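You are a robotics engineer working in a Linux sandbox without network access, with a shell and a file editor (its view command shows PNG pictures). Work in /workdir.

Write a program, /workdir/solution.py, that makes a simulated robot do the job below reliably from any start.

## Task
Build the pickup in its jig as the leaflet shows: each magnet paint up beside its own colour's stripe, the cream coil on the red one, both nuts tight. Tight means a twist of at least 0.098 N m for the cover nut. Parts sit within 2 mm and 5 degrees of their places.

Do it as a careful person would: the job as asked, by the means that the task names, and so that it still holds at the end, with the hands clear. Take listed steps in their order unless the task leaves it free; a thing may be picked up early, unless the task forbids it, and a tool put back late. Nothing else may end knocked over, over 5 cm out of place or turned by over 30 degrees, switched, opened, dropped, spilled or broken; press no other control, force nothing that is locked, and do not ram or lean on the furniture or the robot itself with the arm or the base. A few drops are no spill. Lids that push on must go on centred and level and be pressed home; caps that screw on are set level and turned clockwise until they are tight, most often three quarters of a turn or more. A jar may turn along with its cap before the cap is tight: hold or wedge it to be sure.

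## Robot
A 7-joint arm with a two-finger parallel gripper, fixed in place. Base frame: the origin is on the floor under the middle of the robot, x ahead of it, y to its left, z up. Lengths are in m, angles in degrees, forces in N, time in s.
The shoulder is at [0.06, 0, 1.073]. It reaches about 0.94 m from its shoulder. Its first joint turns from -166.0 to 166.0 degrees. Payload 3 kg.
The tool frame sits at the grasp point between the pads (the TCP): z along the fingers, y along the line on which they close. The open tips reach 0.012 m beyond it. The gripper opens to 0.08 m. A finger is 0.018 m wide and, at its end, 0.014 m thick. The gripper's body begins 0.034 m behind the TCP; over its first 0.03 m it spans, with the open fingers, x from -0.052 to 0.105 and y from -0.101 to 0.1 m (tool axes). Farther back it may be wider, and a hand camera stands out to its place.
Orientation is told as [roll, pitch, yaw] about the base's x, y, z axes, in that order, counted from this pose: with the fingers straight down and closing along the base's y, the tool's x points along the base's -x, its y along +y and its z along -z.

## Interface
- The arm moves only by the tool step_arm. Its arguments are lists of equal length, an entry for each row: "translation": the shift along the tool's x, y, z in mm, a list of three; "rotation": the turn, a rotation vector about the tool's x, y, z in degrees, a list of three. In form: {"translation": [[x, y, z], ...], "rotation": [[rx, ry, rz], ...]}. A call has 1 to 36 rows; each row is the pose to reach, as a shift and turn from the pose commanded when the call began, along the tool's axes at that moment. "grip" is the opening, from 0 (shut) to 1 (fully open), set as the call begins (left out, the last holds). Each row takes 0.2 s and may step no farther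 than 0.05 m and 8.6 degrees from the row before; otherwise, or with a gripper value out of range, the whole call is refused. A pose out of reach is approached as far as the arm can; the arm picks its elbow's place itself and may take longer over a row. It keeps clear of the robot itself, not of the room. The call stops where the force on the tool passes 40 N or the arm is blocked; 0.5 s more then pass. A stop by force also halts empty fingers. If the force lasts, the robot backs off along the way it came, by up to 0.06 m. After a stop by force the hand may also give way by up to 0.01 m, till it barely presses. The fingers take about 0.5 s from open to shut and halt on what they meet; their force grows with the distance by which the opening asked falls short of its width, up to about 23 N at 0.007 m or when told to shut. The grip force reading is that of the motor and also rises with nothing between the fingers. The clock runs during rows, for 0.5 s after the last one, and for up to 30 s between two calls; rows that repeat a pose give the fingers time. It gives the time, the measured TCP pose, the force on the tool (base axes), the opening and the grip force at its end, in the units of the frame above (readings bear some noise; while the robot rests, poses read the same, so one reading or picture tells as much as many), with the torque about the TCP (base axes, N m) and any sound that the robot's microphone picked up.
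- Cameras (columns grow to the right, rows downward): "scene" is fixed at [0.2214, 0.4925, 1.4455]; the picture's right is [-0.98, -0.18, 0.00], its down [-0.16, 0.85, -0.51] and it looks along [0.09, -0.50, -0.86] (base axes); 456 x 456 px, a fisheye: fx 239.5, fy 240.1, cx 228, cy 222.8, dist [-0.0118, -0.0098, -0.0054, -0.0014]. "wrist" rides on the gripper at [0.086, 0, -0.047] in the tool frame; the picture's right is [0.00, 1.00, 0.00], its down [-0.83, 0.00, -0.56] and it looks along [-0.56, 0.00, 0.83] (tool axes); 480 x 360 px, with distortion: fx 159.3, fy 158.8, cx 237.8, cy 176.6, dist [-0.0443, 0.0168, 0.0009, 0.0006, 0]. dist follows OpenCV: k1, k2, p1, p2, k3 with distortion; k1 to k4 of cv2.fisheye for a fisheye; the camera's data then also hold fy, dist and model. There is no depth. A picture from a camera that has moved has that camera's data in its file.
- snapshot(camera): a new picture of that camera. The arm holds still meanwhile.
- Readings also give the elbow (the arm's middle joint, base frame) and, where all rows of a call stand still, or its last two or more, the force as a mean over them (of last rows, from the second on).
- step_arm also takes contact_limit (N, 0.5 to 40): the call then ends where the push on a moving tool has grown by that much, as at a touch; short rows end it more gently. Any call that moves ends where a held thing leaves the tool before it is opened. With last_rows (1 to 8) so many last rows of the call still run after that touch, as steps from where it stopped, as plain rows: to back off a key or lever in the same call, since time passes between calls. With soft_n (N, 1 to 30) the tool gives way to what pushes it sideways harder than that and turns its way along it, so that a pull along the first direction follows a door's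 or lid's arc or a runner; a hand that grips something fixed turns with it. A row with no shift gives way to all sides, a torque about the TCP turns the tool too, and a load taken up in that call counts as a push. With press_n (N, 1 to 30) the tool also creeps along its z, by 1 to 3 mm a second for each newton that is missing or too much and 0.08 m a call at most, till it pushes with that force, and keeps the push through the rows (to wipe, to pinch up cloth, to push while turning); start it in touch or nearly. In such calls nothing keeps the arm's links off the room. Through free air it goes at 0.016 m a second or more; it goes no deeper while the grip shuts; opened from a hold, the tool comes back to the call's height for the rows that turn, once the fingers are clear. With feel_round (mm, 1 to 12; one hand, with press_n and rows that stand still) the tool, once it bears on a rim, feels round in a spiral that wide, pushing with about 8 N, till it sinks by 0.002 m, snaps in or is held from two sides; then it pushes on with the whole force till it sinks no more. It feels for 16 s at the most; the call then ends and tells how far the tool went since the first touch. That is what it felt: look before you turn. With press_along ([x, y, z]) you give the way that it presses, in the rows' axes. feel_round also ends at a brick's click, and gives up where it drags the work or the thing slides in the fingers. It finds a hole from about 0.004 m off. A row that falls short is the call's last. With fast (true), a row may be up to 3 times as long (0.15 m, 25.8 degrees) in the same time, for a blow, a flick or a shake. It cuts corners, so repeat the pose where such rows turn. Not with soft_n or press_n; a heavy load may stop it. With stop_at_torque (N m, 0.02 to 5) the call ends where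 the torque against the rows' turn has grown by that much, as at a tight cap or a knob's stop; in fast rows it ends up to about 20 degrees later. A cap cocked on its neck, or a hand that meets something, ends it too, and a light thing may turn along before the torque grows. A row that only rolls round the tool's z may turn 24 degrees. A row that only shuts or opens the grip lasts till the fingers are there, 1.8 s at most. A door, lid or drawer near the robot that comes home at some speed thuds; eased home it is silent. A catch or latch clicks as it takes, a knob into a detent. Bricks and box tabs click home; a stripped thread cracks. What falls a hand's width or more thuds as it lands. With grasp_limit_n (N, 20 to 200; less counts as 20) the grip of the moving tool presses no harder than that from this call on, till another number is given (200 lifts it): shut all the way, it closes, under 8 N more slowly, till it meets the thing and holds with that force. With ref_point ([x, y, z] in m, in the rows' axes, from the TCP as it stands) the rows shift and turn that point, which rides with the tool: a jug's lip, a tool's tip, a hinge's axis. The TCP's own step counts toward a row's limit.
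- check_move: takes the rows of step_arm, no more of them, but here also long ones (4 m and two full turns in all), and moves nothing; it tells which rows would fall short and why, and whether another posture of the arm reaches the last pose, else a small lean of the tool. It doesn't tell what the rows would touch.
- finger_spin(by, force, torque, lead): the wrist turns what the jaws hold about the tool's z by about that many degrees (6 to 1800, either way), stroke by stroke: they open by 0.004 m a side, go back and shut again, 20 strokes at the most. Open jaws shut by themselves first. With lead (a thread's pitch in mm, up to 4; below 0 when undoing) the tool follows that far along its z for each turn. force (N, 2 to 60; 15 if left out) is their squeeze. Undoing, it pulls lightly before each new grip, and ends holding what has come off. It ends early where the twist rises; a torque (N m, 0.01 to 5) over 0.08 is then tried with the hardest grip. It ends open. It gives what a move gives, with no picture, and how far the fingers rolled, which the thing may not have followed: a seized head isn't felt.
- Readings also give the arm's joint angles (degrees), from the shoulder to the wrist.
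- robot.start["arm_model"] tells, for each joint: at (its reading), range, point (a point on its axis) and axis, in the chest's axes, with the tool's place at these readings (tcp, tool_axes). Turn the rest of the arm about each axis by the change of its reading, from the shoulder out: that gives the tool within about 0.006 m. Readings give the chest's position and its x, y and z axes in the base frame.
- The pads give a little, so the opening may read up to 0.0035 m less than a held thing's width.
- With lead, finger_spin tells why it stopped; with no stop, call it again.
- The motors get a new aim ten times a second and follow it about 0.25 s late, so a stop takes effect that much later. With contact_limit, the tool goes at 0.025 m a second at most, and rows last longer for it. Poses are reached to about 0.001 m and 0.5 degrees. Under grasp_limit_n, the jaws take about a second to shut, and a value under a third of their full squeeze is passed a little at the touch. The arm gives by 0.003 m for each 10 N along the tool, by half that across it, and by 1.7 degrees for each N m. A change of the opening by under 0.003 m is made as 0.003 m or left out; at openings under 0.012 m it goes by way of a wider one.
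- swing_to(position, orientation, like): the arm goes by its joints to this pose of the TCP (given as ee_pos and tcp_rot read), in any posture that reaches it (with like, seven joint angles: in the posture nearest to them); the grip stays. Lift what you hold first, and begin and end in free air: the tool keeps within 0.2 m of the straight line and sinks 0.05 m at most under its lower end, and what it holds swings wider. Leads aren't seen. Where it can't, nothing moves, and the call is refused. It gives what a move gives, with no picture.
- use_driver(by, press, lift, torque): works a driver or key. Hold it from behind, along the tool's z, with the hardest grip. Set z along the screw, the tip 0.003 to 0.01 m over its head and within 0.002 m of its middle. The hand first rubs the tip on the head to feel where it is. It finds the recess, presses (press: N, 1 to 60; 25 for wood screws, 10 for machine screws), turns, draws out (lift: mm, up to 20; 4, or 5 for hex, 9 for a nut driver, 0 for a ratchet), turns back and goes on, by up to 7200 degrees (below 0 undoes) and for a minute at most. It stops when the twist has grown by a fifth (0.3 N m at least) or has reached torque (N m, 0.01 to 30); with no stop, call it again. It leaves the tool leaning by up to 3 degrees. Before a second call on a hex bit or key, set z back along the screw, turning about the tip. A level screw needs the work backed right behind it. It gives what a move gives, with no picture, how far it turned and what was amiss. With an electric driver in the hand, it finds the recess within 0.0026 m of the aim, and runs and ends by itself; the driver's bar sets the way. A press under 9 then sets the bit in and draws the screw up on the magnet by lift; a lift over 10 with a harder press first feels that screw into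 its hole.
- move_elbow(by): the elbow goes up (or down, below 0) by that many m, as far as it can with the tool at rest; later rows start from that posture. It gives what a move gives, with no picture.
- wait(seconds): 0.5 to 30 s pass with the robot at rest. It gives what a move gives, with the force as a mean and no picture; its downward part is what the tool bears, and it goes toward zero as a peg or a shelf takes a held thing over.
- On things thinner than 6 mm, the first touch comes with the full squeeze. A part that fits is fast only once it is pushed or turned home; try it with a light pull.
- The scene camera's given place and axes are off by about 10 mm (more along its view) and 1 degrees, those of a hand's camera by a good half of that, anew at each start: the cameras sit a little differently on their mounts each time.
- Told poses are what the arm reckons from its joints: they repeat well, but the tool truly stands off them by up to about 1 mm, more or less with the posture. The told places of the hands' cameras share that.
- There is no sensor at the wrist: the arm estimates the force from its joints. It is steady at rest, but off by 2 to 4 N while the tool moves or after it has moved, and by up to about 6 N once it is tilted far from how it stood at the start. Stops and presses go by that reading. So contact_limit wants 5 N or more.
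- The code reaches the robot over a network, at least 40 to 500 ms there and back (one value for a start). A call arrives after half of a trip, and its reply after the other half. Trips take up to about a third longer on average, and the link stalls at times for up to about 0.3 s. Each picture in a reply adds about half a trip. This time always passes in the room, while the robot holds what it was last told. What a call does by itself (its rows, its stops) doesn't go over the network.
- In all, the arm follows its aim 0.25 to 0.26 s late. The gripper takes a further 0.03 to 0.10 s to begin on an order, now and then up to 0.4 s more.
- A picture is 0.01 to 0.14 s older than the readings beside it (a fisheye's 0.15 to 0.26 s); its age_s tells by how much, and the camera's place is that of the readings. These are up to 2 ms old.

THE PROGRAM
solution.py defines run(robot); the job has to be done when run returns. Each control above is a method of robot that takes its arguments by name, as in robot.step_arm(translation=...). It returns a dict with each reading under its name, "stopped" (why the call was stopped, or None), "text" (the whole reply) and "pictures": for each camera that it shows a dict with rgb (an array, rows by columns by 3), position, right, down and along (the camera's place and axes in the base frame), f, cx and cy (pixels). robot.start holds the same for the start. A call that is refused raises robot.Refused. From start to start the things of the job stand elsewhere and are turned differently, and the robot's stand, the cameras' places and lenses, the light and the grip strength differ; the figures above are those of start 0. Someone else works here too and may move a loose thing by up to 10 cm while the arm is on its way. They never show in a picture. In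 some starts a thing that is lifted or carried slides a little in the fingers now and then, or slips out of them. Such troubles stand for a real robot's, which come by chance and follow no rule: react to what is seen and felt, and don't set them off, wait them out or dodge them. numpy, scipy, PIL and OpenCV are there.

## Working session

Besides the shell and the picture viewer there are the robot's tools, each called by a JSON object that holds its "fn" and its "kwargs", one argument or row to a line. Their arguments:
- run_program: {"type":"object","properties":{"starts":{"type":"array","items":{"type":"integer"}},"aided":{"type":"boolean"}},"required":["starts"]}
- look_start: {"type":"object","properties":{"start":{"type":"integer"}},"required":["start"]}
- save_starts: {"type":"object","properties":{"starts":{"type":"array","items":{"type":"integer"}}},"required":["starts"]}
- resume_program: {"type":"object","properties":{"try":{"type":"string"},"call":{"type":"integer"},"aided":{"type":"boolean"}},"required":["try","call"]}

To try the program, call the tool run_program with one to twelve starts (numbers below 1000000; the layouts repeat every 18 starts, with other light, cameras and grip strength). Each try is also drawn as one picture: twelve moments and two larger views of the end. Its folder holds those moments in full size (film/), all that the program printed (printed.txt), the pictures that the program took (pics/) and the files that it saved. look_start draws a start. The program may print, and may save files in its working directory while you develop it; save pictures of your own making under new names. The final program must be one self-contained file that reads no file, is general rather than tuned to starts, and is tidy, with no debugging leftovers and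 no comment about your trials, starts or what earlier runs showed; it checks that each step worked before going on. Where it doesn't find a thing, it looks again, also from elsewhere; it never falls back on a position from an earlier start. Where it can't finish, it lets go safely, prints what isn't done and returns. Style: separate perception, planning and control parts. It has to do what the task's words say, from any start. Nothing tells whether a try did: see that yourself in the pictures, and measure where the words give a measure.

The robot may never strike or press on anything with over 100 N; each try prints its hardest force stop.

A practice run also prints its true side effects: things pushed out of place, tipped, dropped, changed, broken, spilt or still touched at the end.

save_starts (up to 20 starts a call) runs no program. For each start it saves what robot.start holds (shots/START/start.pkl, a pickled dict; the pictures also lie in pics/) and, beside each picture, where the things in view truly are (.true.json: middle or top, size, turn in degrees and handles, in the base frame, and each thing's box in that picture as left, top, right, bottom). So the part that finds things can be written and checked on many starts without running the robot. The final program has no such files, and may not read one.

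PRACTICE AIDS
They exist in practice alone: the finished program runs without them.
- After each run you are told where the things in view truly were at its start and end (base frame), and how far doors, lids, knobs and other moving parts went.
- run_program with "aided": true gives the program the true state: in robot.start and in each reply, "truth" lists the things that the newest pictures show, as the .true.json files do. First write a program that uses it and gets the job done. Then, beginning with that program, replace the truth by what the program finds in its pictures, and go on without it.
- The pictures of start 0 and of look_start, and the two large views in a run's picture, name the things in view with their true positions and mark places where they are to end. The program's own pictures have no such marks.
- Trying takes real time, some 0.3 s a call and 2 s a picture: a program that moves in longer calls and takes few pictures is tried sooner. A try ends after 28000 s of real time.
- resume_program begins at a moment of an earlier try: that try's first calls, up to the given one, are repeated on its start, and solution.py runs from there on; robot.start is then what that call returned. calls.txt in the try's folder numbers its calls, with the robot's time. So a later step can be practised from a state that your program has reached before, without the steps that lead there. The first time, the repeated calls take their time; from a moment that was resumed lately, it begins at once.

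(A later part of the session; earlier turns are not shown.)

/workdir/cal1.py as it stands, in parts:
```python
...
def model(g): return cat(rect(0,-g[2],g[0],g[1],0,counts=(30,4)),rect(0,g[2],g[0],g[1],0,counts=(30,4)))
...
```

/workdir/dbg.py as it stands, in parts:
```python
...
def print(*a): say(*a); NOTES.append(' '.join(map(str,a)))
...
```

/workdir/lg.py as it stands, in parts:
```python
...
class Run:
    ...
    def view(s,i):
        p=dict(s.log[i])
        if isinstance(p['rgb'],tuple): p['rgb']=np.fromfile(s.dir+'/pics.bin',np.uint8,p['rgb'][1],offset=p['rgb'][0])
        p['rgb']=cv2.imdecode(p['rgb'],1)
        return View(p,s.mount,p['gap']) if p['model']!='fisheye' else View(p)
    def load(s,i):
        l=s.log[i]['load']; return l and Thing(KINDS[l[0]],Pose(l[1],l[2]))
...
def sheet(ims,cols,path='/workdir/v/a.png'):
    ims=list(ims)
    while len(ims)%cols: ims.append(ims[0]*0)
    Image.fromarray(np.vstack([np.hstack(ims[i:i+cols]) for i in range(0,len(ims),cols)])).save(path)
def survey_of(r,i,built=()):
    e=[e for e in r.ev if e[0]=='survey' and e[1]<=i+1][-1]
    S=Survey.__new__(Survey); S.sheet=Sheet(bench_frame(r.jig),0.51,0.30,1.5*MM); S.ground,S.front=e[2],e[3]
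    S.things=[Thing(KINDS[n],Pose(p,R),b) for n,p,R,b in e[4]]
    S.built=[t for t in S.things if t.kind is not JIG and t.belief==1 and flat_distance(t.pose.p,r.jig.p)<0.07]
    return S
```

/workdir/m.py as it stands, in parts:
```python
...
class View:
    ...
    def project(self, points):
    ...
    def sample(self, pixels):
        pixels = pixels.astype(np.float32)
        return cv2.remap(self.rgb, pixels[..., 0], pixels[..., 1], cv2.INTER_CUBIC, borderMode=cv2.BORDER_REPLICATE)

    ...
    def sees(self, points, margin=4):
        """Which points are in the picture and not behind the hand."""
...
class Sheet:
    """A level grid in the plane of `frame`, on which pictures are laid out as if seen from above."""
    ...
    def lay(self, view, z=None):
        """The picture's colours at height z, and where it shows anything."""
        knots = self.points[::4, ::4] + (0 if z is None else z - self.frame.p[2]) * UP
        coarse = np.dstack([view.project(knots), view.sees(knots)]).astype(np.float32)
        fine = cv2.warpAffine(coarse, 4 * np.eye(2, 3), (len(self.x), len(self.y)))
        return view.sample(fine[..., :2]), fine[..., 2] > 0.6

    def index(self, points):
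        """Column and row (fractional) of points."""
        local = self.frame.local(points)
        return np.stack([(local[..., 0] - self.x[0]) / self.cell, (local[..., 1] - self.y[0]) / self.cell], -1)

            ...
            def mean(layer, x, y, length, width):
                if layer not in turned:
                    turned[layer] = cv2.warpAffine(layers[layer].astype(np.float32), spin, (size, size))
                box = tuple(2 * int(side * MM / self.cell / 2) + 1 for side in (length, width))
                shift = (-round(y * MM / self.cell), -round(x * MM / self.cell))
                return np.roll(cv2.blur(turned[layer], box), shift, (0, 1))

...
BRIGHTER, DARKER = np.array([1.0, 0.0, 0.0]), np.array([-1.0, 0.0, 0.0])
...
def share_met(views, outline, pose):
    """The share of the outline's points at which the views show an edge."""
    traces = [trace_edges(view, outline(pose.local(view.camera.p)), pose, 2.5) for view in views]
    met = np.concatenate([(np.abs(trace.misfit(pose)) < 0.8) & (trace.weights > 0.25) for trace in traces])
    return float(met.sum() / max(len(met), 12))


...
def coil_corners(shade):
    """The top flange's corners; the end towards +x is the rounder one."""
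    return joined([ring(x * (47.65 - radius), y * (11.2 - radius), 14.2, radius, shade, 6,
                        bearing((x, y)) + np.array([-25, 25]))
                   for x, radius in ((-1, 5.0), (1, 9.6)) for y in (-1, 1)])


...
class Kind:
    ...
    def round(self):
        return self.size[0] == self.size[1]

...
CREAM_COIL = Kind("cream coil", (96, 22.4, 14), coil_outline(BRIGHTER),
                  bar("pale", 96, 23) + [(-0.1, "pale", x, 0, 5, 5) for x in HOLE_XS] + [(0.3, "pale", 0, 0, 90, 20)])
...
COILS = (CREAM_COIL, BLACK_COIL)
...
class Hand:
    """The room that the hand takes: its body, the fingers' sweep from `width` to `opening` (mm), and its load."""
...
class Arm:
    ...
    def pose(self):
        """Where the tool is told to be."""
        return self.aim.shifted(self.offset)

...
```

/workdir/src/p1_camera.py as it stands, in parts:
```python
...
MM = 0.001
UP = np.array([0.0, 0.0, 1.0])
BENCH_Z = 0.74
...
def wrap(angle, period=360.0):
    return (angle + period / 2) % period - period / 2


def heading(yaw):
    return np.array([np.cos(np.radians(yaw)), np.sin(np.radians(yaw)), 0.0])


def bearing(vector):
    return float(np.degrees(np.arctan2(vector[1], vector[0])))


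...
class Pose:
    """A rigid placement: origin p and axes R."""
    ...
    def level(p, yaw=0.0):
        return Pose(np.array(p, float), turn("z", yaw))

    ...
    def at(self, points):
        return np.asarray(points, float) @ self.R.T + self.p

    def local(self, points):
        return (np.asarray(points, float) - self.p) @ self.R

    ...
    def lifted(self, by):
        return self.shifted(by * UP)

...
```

```bash
cd /workdir; grep -n "cream" runs/028_start1015/trace.txt | head -3 | cut -c1-400; sed -n '/visit cream/,$p' runs/028_start1015/trace.txt | head -24 | cut -c1-260; echo ------; sed -n '/visit black/,$p' runs/028_start1018/trace.txt | head -50 | cut -c1-260
```

```text
5:[68|33]  [('cover', 208, 35, -12, 2.05), ('basep', -12, -159, -12, 1.82), ('cream', 326, -112, -12, 2.05), ('black', 103, -130, -12, 1.88), ('red m', -231, 26, 2, 1.9), ('blue ', -211, 76, 2, 1.84), ('magne', -221, 51, -12, 1.0), ('nut', 244, 194, -12, 2.03), ('nut', 80, 120, -12, 1.98), ('pole ', 104, -55, -12, 2.47), ('pole ', -322, -72, -12, 2.36), ('pole ', 56, -214, -12, 2.35), ('pole ', -3
88:[247|97] fetch cream coil(0, -12.8, 8)
89:[247|97]  visit cream coil[ 326. -112.  -12.]b2.05
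[247|97]  visit cream coil[ 326. -112.  -12.]b2.05
[249|98]      seen cream coil 1 shown 1.00 moved [ 0.2 -0.7] 0.1 | true [-0.7  0.7  0. ] 0.1 tilt 0
[249|98]  move_aside cream coil[ 327. -113.  -12.]b2.05
[251|99]        seen cream coil 2 shown 0.93 moved [-0.   0.1] 0.0 | true [-0.6  0.6  0. ] 0.1 tilt 0
[255|99]        ! step_arm stopped in row 9: the force on the tool passed its limit at 40 N (the  F [2.7, 0.2, -1.5] gap 0.0328 ['stops so far: 1, the hardest at 40 N']
[256|100]     lower off [ 0.67 -1.29 13.85]
[256|100] Setback: the fingers met something over the cream coil
[256|100] recover
[257|100]     ! step_arm  F [2.9, 0.1, -1.6] gap 0.0389 ['stops so far: 1, the hardest at 40 N']
[258|100]     ! step_arm  F [2.4, -1.2, -2.0] gap 0.0389 ['stops so far: 1, the hardest at 40 N']
[259|100]     ! step_arm  F [2.3, -1.2, -2.0] gap 0.0799 ['stops so far: 1, the hardest at 40 N']
[259|100]  look_over_bench
[259|100]   straighten_arm
[260|100]      ! step_arm  F [-0.5, -0.5, -0.4] gap 0.0799 ['stops so far: 1, the hardest at 40 N']
[261|100]      ! step_arm  F [1.2, 0.1, -0.9] gap 0.0799 ['stops so far: 1, the hardest at 40 N']
[262|100]      ! swing_to  F [0.7, -0.7, -0.7] gap 0.0799 ['stops so far: 1, the hardest at 40 N']
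[263|100]      ! step_arm  F [0.1, -0.5, -1.6] gap 0.0799 ['stops so far: 1, the hardest at 40 N']
[264|100]     ! step_arm  F [-0.2, -0.3, -0.9] gap 0.0799 ['stops so far: 1, the hardest at 40 N']
[266|101]     ! step_arm  F [0.5, 0.2, -0.8] gap 0.0799 ['stops so far: 1, the hardest at 40 N']
[268|102]     ! step_arm  F [-0.5, -0.5, 0.4] gap 0.0799 ['stops so far: 1, the hardest at 40 N']
[270|103]     ! step_arm  F [0.1, 0.0, -1.2] gap 0.0799 ['stops so far: 1, the hardest at 40 N']
[272|104]     ! step_arm  F [-0.1, 0.3, -1.0] gap 0.0799 ['stops so far: 1, the hardest at 40 N']
[274|105]     ! step_arm  F [0.2, -0.3, -1.9] gap 0.0799 ['stops so far: 1, the hardest at 40 N']
[276|106]     ! step_arm  F [0.3, -0.3, -1.2] gap 0.0799 ['stops so far: 1, the hardest at 40 N']
------
[187|75]  visit black coil[235. -28. -12.]b1.73
[189|76]      seen black coil 1 shown 0.80 moved [-0.2 -0.1] -179.9 | true [1.5 0.8 0. ] -0.4 tilt 0
[189|76]  move_aside black coil[235. -28. -12.]b1.73
[191|77]        seen black coil 2 shown 0.82 moved [0.  0.2] -0.1 | true [1.5 0.6 0. ] -0.3 tilt 0
[194|78]     lower off [ 0.83 -0.23 -0.1 ]
[196|79]      gap 21.8 grasp [ 0.   0.  19.3] tilt 0
[197|79]   set_down
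[199|80]      held black coil [0.  1.6 0.1] tilt 0 vs 0 yaw -0
[201|81]       held black coil [-0.  1. -0.] tilt 0 vs 0 yaw -0
[201|81]    lower off [0.47 0.16 0.45]
[204|81]  visit black coil[195. -29. -12.]b3.00
[206|82]      seen black coil 1 shown 0.90 moved [-0.  0.] 179.9 | true [ 1.  -0.1  0. ] 180.0 tilt 0
[208|83]       seen black coil 2 shown 0.89 moved [-0.  0.] -179.9 | true [ 1.  -0.1  0. ] -0.1 tilt 0
[209|83]      ! step_arm  F [1.4, 1.7, 2.7] gap 0.0326 ['out of reach, approached as far as the arm can: row 9 (row 9: joint 7 at its end (1 is at the shoulder); short by 0.0 m and 5.0 degrees)']
[209|83]      short [ 2.  2. -0.] 112 turn -100 80 rows 3 [87.1, 75.6, -73.1, 128.5, 88.9, 67.5, 119.1] ['grip']
[210|83]       ! step_arm  F [1.5, 1.8, 2.6] gap 0.0326 ['out of reach, approached as far as the arm can: row 1 (row 1: joint 7 at its end (1 is at the shoulder); short by 0.0 m and 8.0 degrees)']
[210|83]       short [ 2.  2. 20.] 112 turn 191 80 rows 22 [87.1, 75.6, -73.0, 128.5, 88.9, 67.5, 119.1] ['contact_limit']
[211|84]    lower off [ 0.22 -0.26 20.62]
[211|84] Setback: the fingers met something over the black coil
[211|84] recover
[212|84]     short [2. 2. 0.] 112 turn 80 80 rows 3 [87.1, 75.6, -73.0, 128.5, 88.9, 67.5, 119.1] ['grip']
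[213|84]     ! step_arm  F [-0.2, 0.4, 1.1] gap 0.0386 ['out of reach, approached as far as the arm can: row 3 (row 3: joint 7 at its end (1 is at the shoulder); short by 0.005 m and 0.0 degrees)']
[213|84]     short [ -0.  -1. -12.] 0 turn 191 191 rows 5 [89.2, 79.8, -77.3, 129.3, 90.3, 73.5, 118.7] []
[213|84] Setback: the arm fell short of its aim
[213|84] recover
[215|84]     ! step_arm  F [-0.1, -0.3, 0.5] gap 0.0446 ['out of reach, approached as far as the arm can: row 4 (row 4: joint 7 at its end (1 is at the shoulder); short by 0.007 m and 1.0 degrees)']
[216|84]  look_over_bench
[216|84]   straighten_arm
[217|84]      ! step_arm  F [0.3, 0.1, 0.8] gap 0.0796 ['out of reach, approached as far as the arm can: row 3 (row 3: joint 7 at its end (1 is at the shoulder); short by 0.008 m and 8.0 degrees)']
[217|84]      short [  23. -191.  -76.] 157 turn 192 -31 rows 30 [90.2, 78.1, -80.0, 129.9, 87.4, 74.5, 118.9] []
[217|84] Setback: the arm fell short of its aim
[217|84] recover
[220|84]  look_over_bench
[220|84]   straighten_arm
[221|84]      ! step_arm  F [-0.2, 1.1, 0.8] gap 0.0796 ['out of reach, approached as far as the arm can: row 3 (row 3: joint 7 at its end (1 is at the shoulder); short by 0.008 m and 8.0 degrees)']
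[221|84]      short [  23. -192.  -46.] 157 turn 192 -31 rows 30 [92.1, 86.6, -86.9, 130.5, 89.9, 85.0, 118.5] []
[221|84] Setback: the arm fell short of its aim
[221|84] recover
[224|84]  look_over_bench
[224|84]   straighten_arm
[225|84]      ! step_arm  F [0.2, 1.3, 0.7] gap 0.0796 ['out of reach, approached as far as the arm can: row 3 (row 3: joint 7 at its end (1 is at the shoulder); short by 0.008 m and 8.0 degrees)']
[225|84]      short [  23. -192.  -16.] 157 turn 193 -31 rows 30 [92.3, 89.8, -91.8, 130.5, 89.1, 90.8, 118.6] []
[225|84] Setback: the arm fell short of its aim
[225|84] recover
[228|84]  look_over_bench
[228|84]   straighten_arm
[229|84]      ! step_arm  F [-0.3, -0.2, 0.8] gap 0.0796 ['out of reach, approached as far as the arm can: row 3 (row 3: joint 2, 7 at its end (1 is at the shoulder); short by 0.008 m and 8.0 degrees)']
[229|84]      short [  22. -192.   14.] 157 turn 193 -31 rows 30 [90.9, 98.4, -98.6, 130.2, 91.4, 101.5, 118.9] []
[229|84] Setback: the arm fell short of its aim
[233|84] Not done: black coil, cream coil, pole piece, pole piece, pole piece, pole piece, pole piece, pole piece, pole piece, pole piece, pole piece, pole piece, cover, nut, nut
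```

```bash
cd /workdir && grep -h "short" runs/028_start102[012]/trace.txt runs/026_start4/trace.txt | cut -c1-260; sed -n '/SLIP/,$p' runs/028_start1020/trace.txt | grep -v "lower off\|^.\{0,16\}\[(" | head -70 | cut -c1-220
```

```text
[537|211]       short [-2. -1. -8.] 1 turn 13 88 rows 17 [60.3, 39.1, -9.0, 102.0, -26.6, 46.7, -62.3] []
[537|211] Setback: the arm fell short of its aim
[411|154]     short [ 6.  5. -1.] 1 turn 100 36 rows 17 [62.5, 41.0, 6.5, 100.4, -6.9, 38.8, -31.5] []
[411|154] Setback: the arm fell short of its aim
[537|199]     short [ 6.  3. -8.] 2 turn 70 126 rows 19 [35.7, 71.5, 35.2, 53.2, -39.0, 64.7, -112.4] []
[537|199] Setback: the arm fell short of its aim
[293|112] Setback: the arm fell short of its aim
[241|95]  SLIP at [ 229. -166.   70.] from [ 255. -184.   22.] dt 1.5 rows 16
[241|95]    ! step_arm stopped in row 5: the held thing left the tool; the commanded pose is  F [0.7, -0.6, -1.6] gap 0.0 []
[241|95] Setback: the cream coil has slipped from the fingers
[241|95] recover
[244|95]  retrieve
[256|101]      FOUND cream coil [ 250. -222.   -1.] sideways tilt 90 bench True down False | true [-0.5 -0.9 -0.2] tilt 90 yaw 0
[256|101]   drag
[260|102]        ! step_arm stopped in row 10: the force on the tool changed by as much as was ask F [0.2, 0.7, -1.1] gap 0.0 []
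[261|103]    touch 1.2
[277|109]      FOUND cream coil [ 253. -194.   -1.] sideways tilt 90 bench True down False | true [ 0.4 -1.1 -0.2] tilt 90 yaw 0
[277|109]   drag
[281|110]        ! step_arm stopped in row 9: the force on the tool changed by as much as was aske F [-0.3, 1.3, -0.8] gap 0.0 []
[282|111]    touch 1.2
[298|117]      FOUND cream coil [ 256. -164.   -1.] sideways tilt 90 bench True down False | true [ 1.3 -0.9 -0.2] tilt 90 yaw 0
[298|117]   drag
[302|118]        ! step_arm stopped in row 10: the force on the tool changed by as much as was ask F [-0.5, 1.4, -0.6] gap 0.0 []
[303|119]    touch 0.9
[319|125]      FOUND cream coil [ 260. -134.   -1.] sideways tilt 90 bench True down False | true [ 0.2 -0.7 -0.2] tilt 90 yaw 0
[319|125]   drag
[323|126]        ! step_arm stopped in row 10: the force on the tool changed by as much as was ask F [-0.7, 1.5, -2.4] gap 0.0 []
[324|127]    touch 1.4
[340|133]      FOUND cream coil [ 264. -104.   -1.] sideways tilt 90 bench True down False | true [ 0.   0.2 -0.2] tilt 90 yaw 0
[340|133]   drag
[344|134]        ! step_arm stopped in row 10: the force on the tool changed by as much as was ask F [-1.1, 0.2, -0.2] gap 0.0 []
[345|135]    touch 1.0
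[361|141]      FOUND cream coil [268. -73.  -1.] sideways tilt 90 bench True down False | true [ 0.6 -0.8 -0.2] tilt 90 yaw 0
[361|141]   drag
[366|142]        ! step_arm stopped in row 10: the force on the tool changed by as much as was ask F [-0.7, 2.0, 0.6] gap 0.0 []
[367|143]    touch 1.2
[371|143]  look_over_bench
[371|143]   straighten_arm
[418|164]    FOUND cream coil [ 263. -103.    2.] upright tilt 9 bench False down False | true [ 2.4 -0.7 -2.8] tilt 90 yaw 3
[418|164]  retrieve
[430|170]      FOUND cream coil [ 264. -104.    2.] upright tilt 6 bench False down False | true [ 1.9 -0.1 -2.6] tilt 90 yaw 0
[430|170]   lift_off
[438|173]    set_down
[441|174]       held cream coil [-1.1 -1.   0.8] tilt 90 vs 0 yaw -180
[442|174]        ! step_arm stopped in row 6: the force on the tool changed by as much as was aske F [-2.2, 0.7, -1.5] gap 0.0139 []
[443|175]        held cream coil [-1.3 -0.3  0.9] tilt 90 vs 0 yaw -180
[467|185]      FOUND cream coil [211. -31.  -1.] sideways tilt 90 bench True down False | true [ 0.9 -0.4 -0.2] tilt 90 yaw 0
[467|185]   drag
[471|186]        ! step_arm stopped in row 10: the force on the tool changed by as much as was ask F [-2.0, 1.0, -1.5] gap 0.0 []
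[472|187]    touch 0.9
[497|197]      FOUND cream coil [210.   0.  -1.] sideways tilt 90 bench True down False | true [ 0.7 -0.4 -0.2] tilt 90 yaw 1
[497|197]   drag
[501|198]        ! step_arm stopped in row 10: the force on the tool changed by as much as was ask F [-0.7, 1.6, -0.4] gap 0.0 []
[502|199]    touch 1.1
[527|209]      FOUND cream coil [211.  31.  -1.] sideways tilt 90 bench True down False | true [ 0.6 -0.7 -0.2] tilt 90 yaw 0
[527|209]   drag
[531|210]        ! step_arm stopped in row 10: the force on the tool changed by as much as was ask F [-1.7, 1.4, -0.6] gap 0.0 []
[532|211]    touch 1.1
[537|211]       short [-2. -1. -8.] 1 turn 13 88 rows 17 [60.3, 39.1, -9.0, 102.0, -26.6, 46.7, -62.3] []
[537|211] Setback: the arm fell short of its aim
[537|211] recover
[540|211]  look_over_bench
[540|211]   straighten_arm
[587|232]    FOUND cream coil [215.   1.  -1.] upright tilt 6 bench False down False | true [-2.9  2.6 -0.1] tilt 90 yaw -2
[587|232]  retrieve
[608|242]      FOUND cream coil [213.   1.  -2.] askew tilt 12 bench False down False | true [-1.1  1.   0.6] tilt 90 yaw -1
[608|242]   lift_off
[616|245]    set_down
[618|246]       held cream coil [ 1.5 -0.  -4.3] tilt 90 vs 0 yaw 180
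[619|246]        ! step_arm stopped in row 7: the force on the tool changed by as much as was aske F [-0.8, 0.6, -2.1] gap 0.0139 []
[620|247]        held cream coil [ 1.5 -0.3 -3.9] tilt 90 vs 0 yaw 180
[644|257]      FOUND cream coil [207. -75.  -1.] sideways tilt 90 bench True down False | true [ 0.  -0.1 -0.2] tilt 90 yaw 0
[644|257]   drag
[648|258]        ! step_arm stopped in row 9: the force on the tool changed by as much as was aske F [-1.5, -0.3, 1.4] gap 0.0 []
[649|259]    touch 1.2
[674|269]      FOUND cream coil [206. -45.  -1.] sideways tilt 90 bench True down False | true [ 1.1 -0.6 -0.2] tilt 90 yaw 1
[674|269]   drag
```

```bash
cd /workdir && cat > t54.py <<'E'
from lg import *
r=Run(28,1015)
S=survey_of(r,99)
for i in (98,99,100):
    a=Pose(*r.log[i]['aim']); print(i,r.jig.local(a.p)*1000,wrap(a.yaw-r.jig.yaw),a.tilt,a.R[:,2]@r.jig.R,r.log[i]['joints'])
g=np.clip((S.ground-BENCH_Z)/0.27*255,0,255).astype(np.uint8)[::-1]
g=cv2.applyColorMap(g,cv2.COLORMAP_JET)[...,::-1].copy()
a=Pose(*r.log[100]['aim']); H=Hand(33,22)
for lo,hi in zip(H.low[:2],H.high[:2]):
    for z in (hi[2],-0.12):
        c=S.sheet.index(a.at([(lo[0],lo[1],z),(hi[0],lo[1],z),(hi[0],hi[1],z),(lo[0],hi[1],z)])); c[:,1]=g.shape[0]-c[:,1]
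        cv2.polylines(g,[c.astype(np.int32)],True,(255,255,255))
ims=[cv2.resize(g,(680,400))]+[cv2.resize(np.clip(r.view(i).rgb,0,255).astype(np.uint8),(680,400))[::-1,::-1] for i in (100,27,26)]
sheet(ims,2)
E
python t54.py; grep -n "40 N (the\|lower off" runs/028_start1015/trace.txt | tail -9 | cut -c1-200; ls runs/028_start1015/film
```

```text
98 [ 276.11  -107.965   47.   ] 174.8297314846959 34.999999999999986 [ 0.571 -0.052 -0.819] [55.2, 25.0, -14.5, 132.2, -52.9, 38.0, -41.5]
99 [ 345.405 -126.078  252.3  ] 144.89759651073575 24.00000000000002 [-0.333  0.234 -0.914] [46.2, -5.5, -26.8, 136.7, 28.4, 47.8, -99.8]
100 [ 345.313 -126.027   22.113] 144.91139668748156 24.000000000000036 [-0.333  0.234 -0.914] [44.1, 28.9, -20.6, 132.0, 70.0, 34.6, -137.7]
84:[235|93]   lower off [-0.5   0.07  3.77]
93:[255|99]        ! step_arm stopped in row 9: the force on the tool passed its limit at 40 N (the  F [2.7, 0.2, -1.5] gap 0.0328 ['stops so far: 1, the hardest at 40 N']
94:[256|100]     lower off [ 0.67 -1.29 13.85]
140:[315|124]     lower off [-0.54 -0.16 14.07]
185:[373|147]        ! step_arm stopped in row 9: the force on the tool passed its limit at 40 N (the  F [0.8, -0.3, -0.5] gap 0.0329 ['stops so far: 2, the hardest at 40 N']
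186:[374|148]     lower off [ 0.5  -0.75 13.57]
232:[433|172]     lower off [ 0.09 -0.   12.75]
278:[492|196]     lower off [ 0.57  0.21 13.48]
324:[551|220]     lower off [ 0.9  -0.86 15.03]
00_0s.png
01_33s.png
02_63s.png
03_114s.png
04_144s.png
05_209s.png
06_261s.png
07_368s.png
08_467s.png
09_651s.png
10_772s.png
11_899s.png
```

View /workdir/v/a.png

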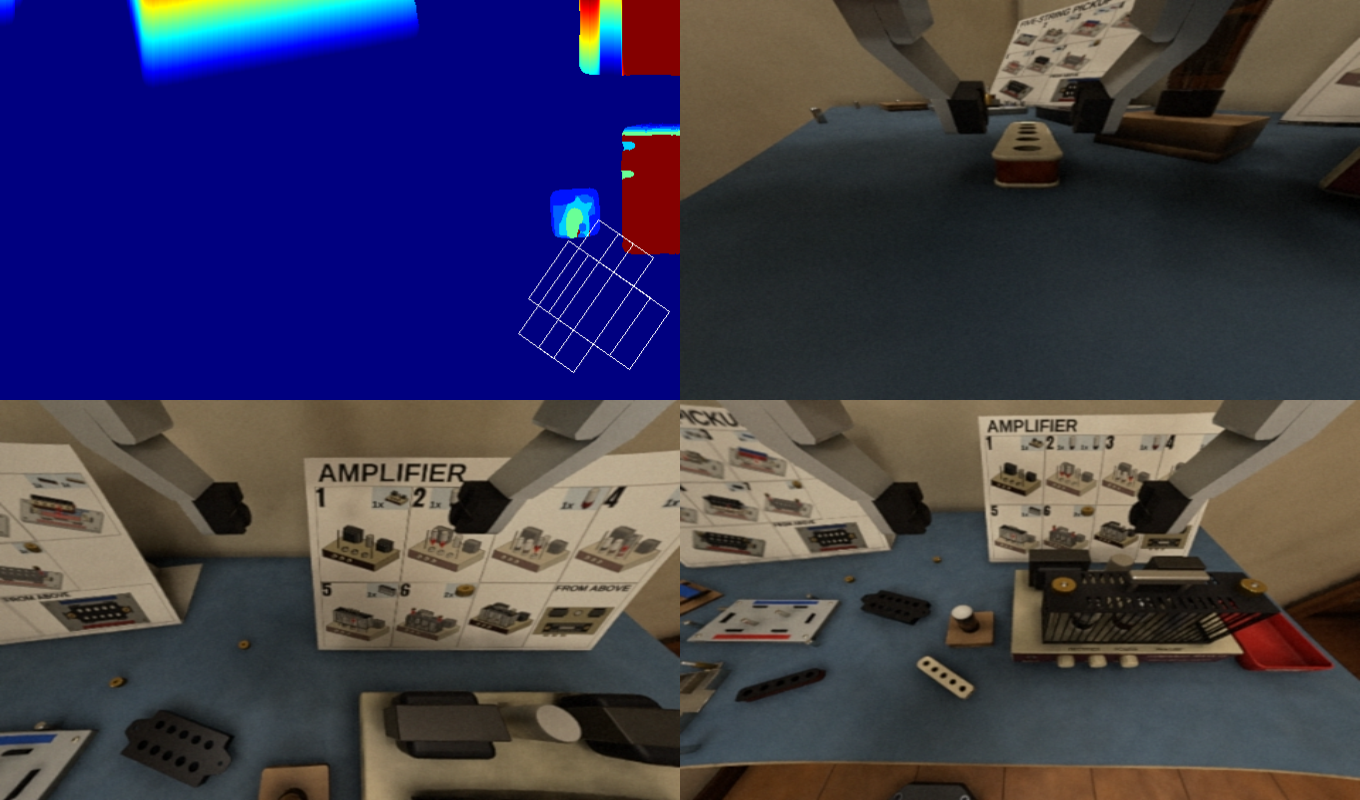

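```bash
cd /workdir && cat > t55.py <<'E'
from lg import *
r=Run(28,1015)
st=pickle.load(open('shots/7/start.pkl','rb')); model=st['arm_model']
def chain(joints):
    out=[]; T=Pose(np.zeros(3))
    for at,point,axis,angle in zip(model['at'],model['point'],model['axis'],joints):
        out.append((T.at(point)+[0,0,1.073],T.R@axis))
        spin=Rotation.from_rotvec(np.array(axis)/np.linalg.norm(axis)*(angle-at),degrees=True).as_matrix()
        T=T@Pose(np.array(point)-spin@point,spin)
    return out
for p,a in chain(r.log[100]['joints']): print((r.jig.local(p)*1000).round(),(a@r.jig.R).round(2))
seen={}
for p in r.log[:100]:
    for t in p['truth'] or []: seen.setdefault(t['name'],t)
for n,t in seen.items():
    if any(k in n for k in('valve','cage','amp','can','tray','knob','chassis','trans')): print(n,(r.jig.local(t.get('centre',t.get('top')))*1000).round(),t.get('size'))
E
python t55.py; grep -n "^25[3-7]\|^31[3-5]" runs/028_start1015/calls.txt | cut -c1-200; python -c "
from PIL import Image
im=Image.open('/workdir/runs/028_start1015/film/07_368s.png'); print(im.size)"
```

```text
[ 177. -591.  321.] [0. 0. 1.]
[ 177. -591.  321.] [-1.    0.02  0.  ]
[ 180. -438.  598.] [0.01 0.48 0.88]
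[ 210. -371.  560.] [-0.93  0.32 -0.17]
[ 332. -188.  235.] [ 0.27  0.28 -0.92]
[ 332. -188.  235.] [-0.08  0.96  0.27]
[ 380. -149.  111.] [-0.33  0.23 -0.92]
cage nut [476. -36. 153.] [0.022, 0.022, 0.011]
rectifier valve [514. -36.  91.] [0.03, 0.03, 0.085]
burnt valve [352. -20.  34.] [0.03, 0.03, 0.075]
valve cage [570. -36. 112.] [0.22, 0.068, 0.132]
power valve [567. -36.  94.] [0.036, 0.036, 0.091]
valve holder [352. -20.  -2.] [0.07, 0.07, 0.021]
amplifier chassis [570.   3.  74.] [0.3, 0.204, 0.173]
amplifier leaflet [570. 283. 121.] [0.42, 0.193, 0.265]
shield can [624. -36.  90.] [0.038, 0.038, 0.088]
253:253 349.1 s step_arm
254:254 356.9 s step_arm
255:255 359.1 s step_arm
256:256 359.2 s snapshot
257:257 360.6 s step_arm
313:313 464.7 s step_arm
314:314 467.2 s step_arm
315:315 467.3 s snapshot
(640, 400)
```

```bash
cd /workdir && cat > t56.py <<'E'
from lg import *
import glob
ims=[]; data=[]
for d in sorted(glob.glob('runs/02[5678]_start*')):
  try: r=Run(d)
  except Exception: continue
  for e in r.seen():
    if e['kind'] in COILS and e['truth'] and e['n']==1 and e['shown']>0.5:
        v=r.view(e['i']); pose=e['pose']
        if abs(wrap(e['truth']['yaw']-pose.yaw))>90: pose=pose@Pose.level([0,0,0],180)
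        c=coil_corners(BRIGHTER if e['kind'] is CREAM_COIL else DARKER)
        sc=[share_met([v],lambda eye:c,w) for w in (pose,pose@Pose.level([0,0,0],180))]
        sh=Sheet(pose.lifted(14.2*MM),0.056,0.018,0.25*MM); col,seen=sh.lay(v)
        col=np.clip((col/np.quantile(col,0.97))**0.7*255,0,255).astype(np.uint8)[::-1].copy()
        cv2.putText(col,f"{d[5:]} {sc[0]:.2f} {sc[1]:.2f} t{e['truth']['tilt']}",(2,12),0,0.45,(255,255,0),1); ims.append(col)
        data.append((d,e['i'],e['kind'].name,pose.p,pose.R,e['truth']['tilt']))
pickle.dump(data,open('v/coils.pkl','wb'))
print(len(ims)); sheet(ims,4)
E
python t56.py
```

```text
40/workdir/t56.py:14: RuntimeWarning: invalid value encountered in power
  col=np.clip((col/np.quantile(col,0.97))**0.7*255,0,255).astype(np.uint8)[::-1].copy()
/workdir/t56.py:14: RuntimeWarning: invalid value encountered in cast
  col=np.clip((col/np.quantile(col,0.97))**0.7*255,0,255).astype(np.uint8)[::-1].copy()
```

View /workdir/v/a.png

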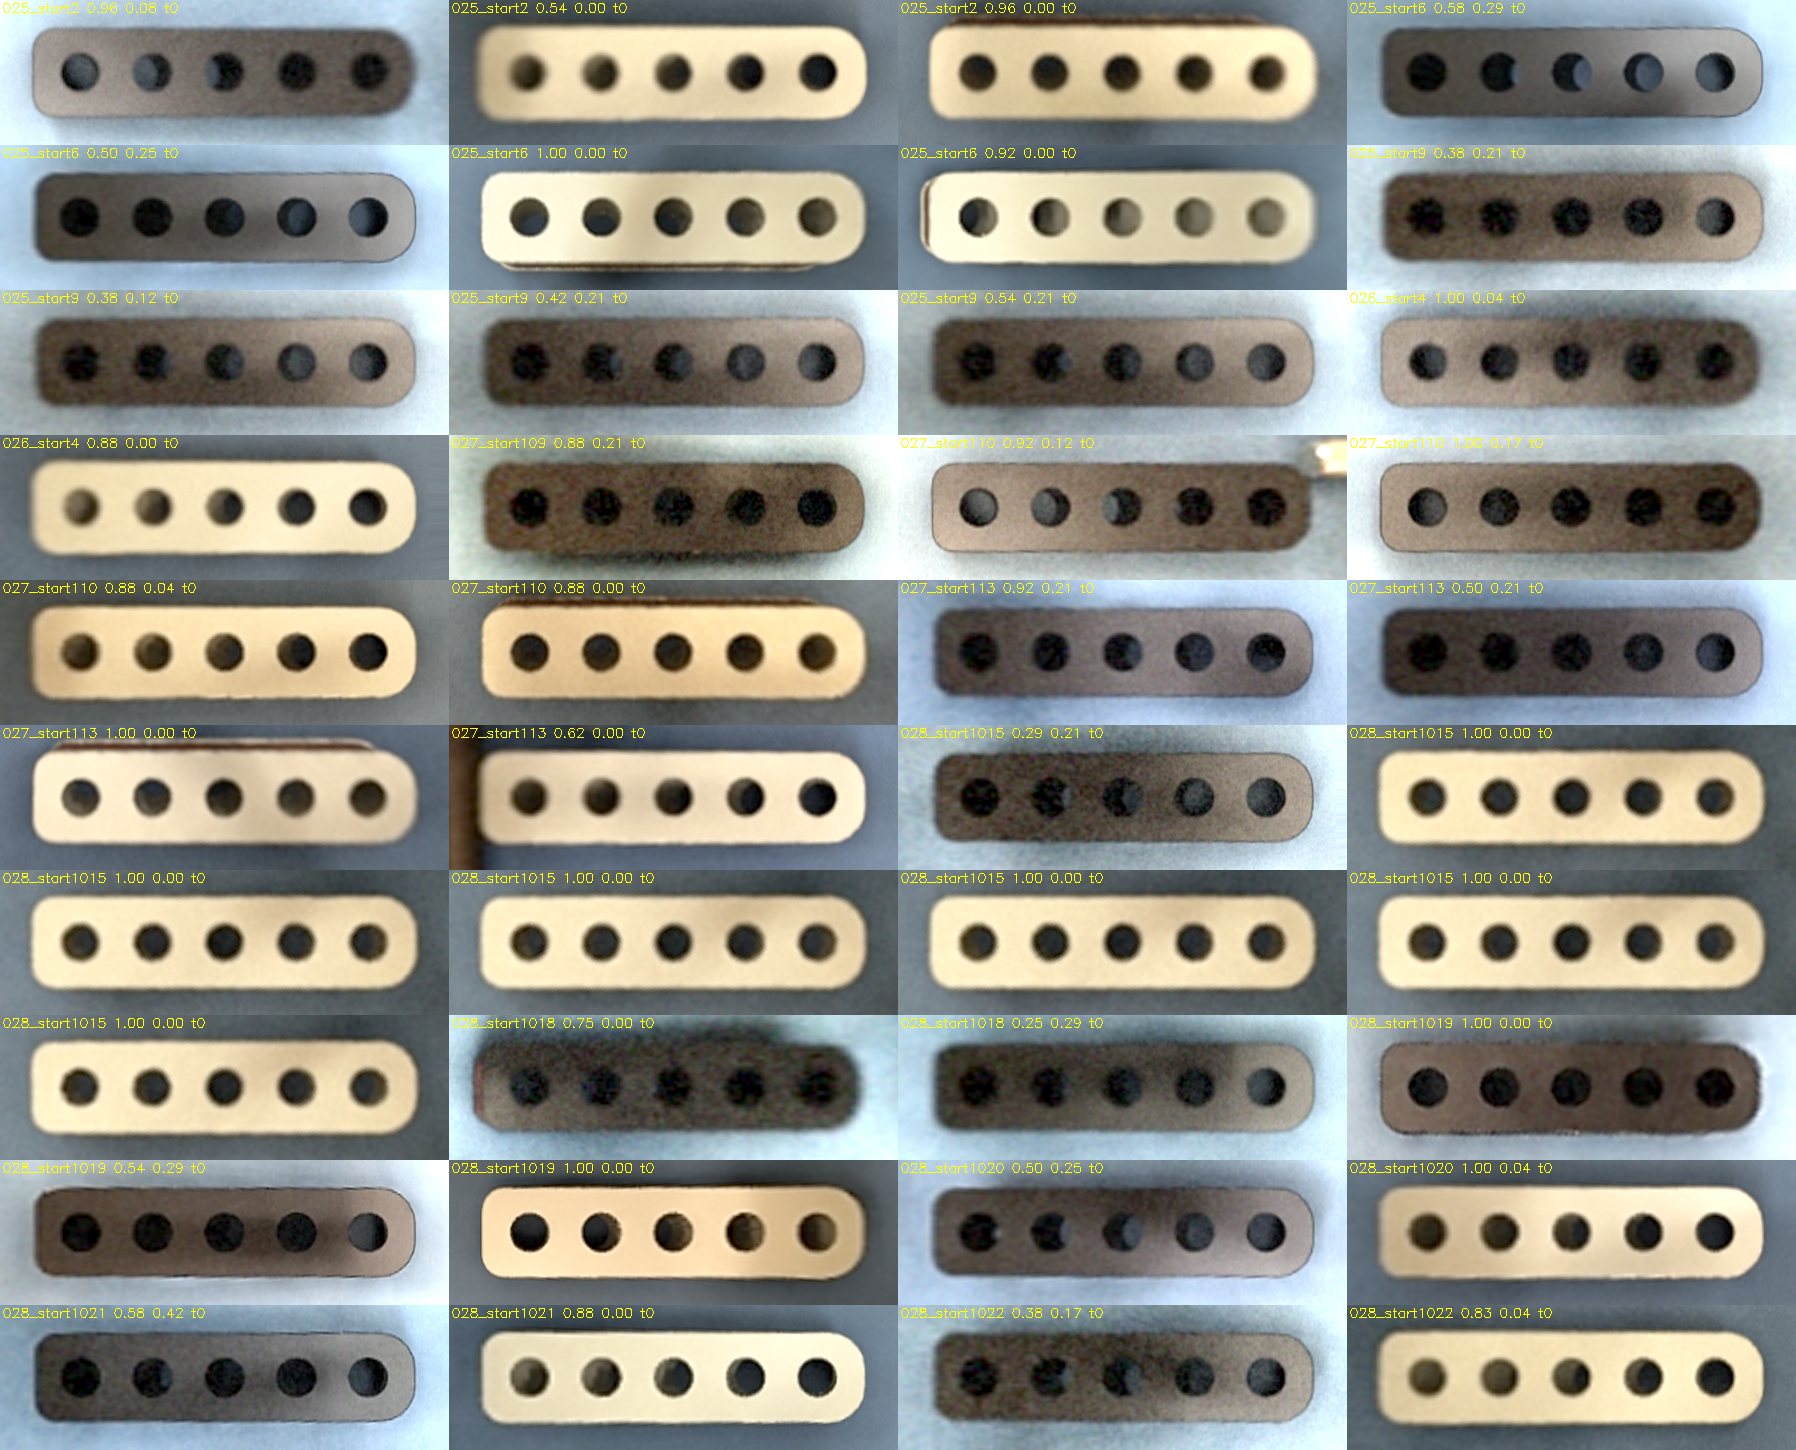

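```bash
cd /workdir && cat > t57.py <<'E'
from lg import *
def fullness(view,pose,x):
    out=[]
    for y in (-1,1):
        d=heading(bearing((x,y))); t=np.cross(UP,d)
        pts=np.array([[(x*47.65,y*11.2,14.2)-d*(k+a*a/14)+t*a for a in (-1.5,0,1.5)] for k in (0.3,3.0,5.7)])*MM
        o,p,i=view.sample(view.project(pose.at(pts))).mean(1)
        out.append(np.clip((p-o)@(i-o)/((i-o)@(i-o)+1),0,1)*view.sees(pose.at(pts)).all())
    return out
R={}
for d,i,n,p,Rm,t in pickle.load(open('v/coils.pkl','rb')):
    if n[0]!='b': continue
    r=R.get(d) or Run(d); R={d:r}
    for k in (0,1):
        v=r.view(i+k); pose=Pose(p,Rm)
        if k and 'take' not in r.log[i+k]['tag']: continue
        a,b=fullness(v,pose,-1),fullness(v,pose,1)
        print(d[5:],k,np.round(a,2),np.round(b,2),round(float(sum(a)-sum(b)),2),end=' | ' if not k else '')
    print()
E
python t57.py
```

```text
025_start2 0 [1. 1.] [0.18 0.24] 1.59 | 025_start2 1 [1.   0.97] [0.24 0.39] 1.35
025_start6 0 [0.81 0.86] [0.2  0.23] 1.24 | 025_start6 1 [0.74 0.8 ] [0.63 0.86] 0.05
025_start6 0 [0.88 0.85] [0.3  0.26] 1.17 | 025_start6 1 [0.81 0.83] [0.56 0.72] 0.36
025_start9 0 [0.59 0.63] [0.44 0.59] 0.2 | 025_start9 1 [0.73 0.71] [0.94 0.65] -0.15
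025_start9 0 [0.64 0.63] [0.31 0.48] 0.48 | 025_start9 1 [0.53 0.55] [0.69 0.69] -0.29
025_start9 0 [0.66 0.56] [0.26 0.49] 0.47 | 025_start9 1 [0.63 0.46] [0.8  0.68] -0.39
025_start9 0 [0.66 0.67] [0.25 0.55] 0.52 | 025_start9 1 [0.52 0.54] [0.74 0.79] -0.48
026_start4 0 [1. 1.] [0.18 0.15] 1.67 | 026_start4 1 [0.97 1.  ] [0.19 0.08] 1.7
027_start109 0 [0.79 0.84] [0.18 0.27] 1.18 | 027_start109 1 [0.54 0.56] [0.58 0.09] 0.43
027_start110 0 [1. 1.] [0.03 0.32] 1.65 | 027_start110 1 [1. 1.] [0.3  0.69] 1.01
027_start110 0 [1. 1.] [0.05 0.11] 1.84 | 027_start110 1 [0.63 0.9 ] [0.36 0.96] 0.2
027_start113 0 [0.65 0.66] [0.31 0.17] 0.83 | 027_start113 1 [0.55 0.7 ] [0.81 0.68] -0.25
027_start113 0 [0.72 0.66] [0.33 0.44] 0.6 | 027_start113 1 [0.6  0.55] [0.84 0.54] -0.22
028_start1015 0 [0.7  0.63] [0.19 0.27] 0.87 | 028_start1015 1 [0.29 0.37] [0.75 0.65] -0.74
028_start1018 0 [1.   0.95] [0.18 0.08] 1.7 | 028_start1018 1 [0.91 0.8 ] [0.15 0.18] 1.38
028_start1018 0 [0.64 0.6 ] [0.3  0.68] 0.26 | 028_start1018 1 [0.94 0.94] [0.22 0.2 ] 1.45
028_start1019 0 [1. 1.] [0.12 0.  ] 1.88 | 028_start1019 1 [1.   0.82] [0.   0.12] 1.7
028_start1019 0 [0.86 0.83] [0.12 0.33] 1.24 | 028_start1019 1 [0.79 0.69] [0.77 0.59] 0.12
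028_start1020 0 [0.74 0.67] [0.22 0.41] 0.78 | 028_start1020 1 [0.59 0.61] [0.67 0.74] -0.21
028_start1021 0 [0.91 0.82] [0.12 0.46] 1.16 | 028_start1021 1 [0.69 0.59] [0.68 0.81] -0.21
028_start1022 0 [0.57 0.69] [0.24 0.4 ] 0.61 | 028_start1022 1 [0.62 0.78] [0.82 0.89] -0.31
```

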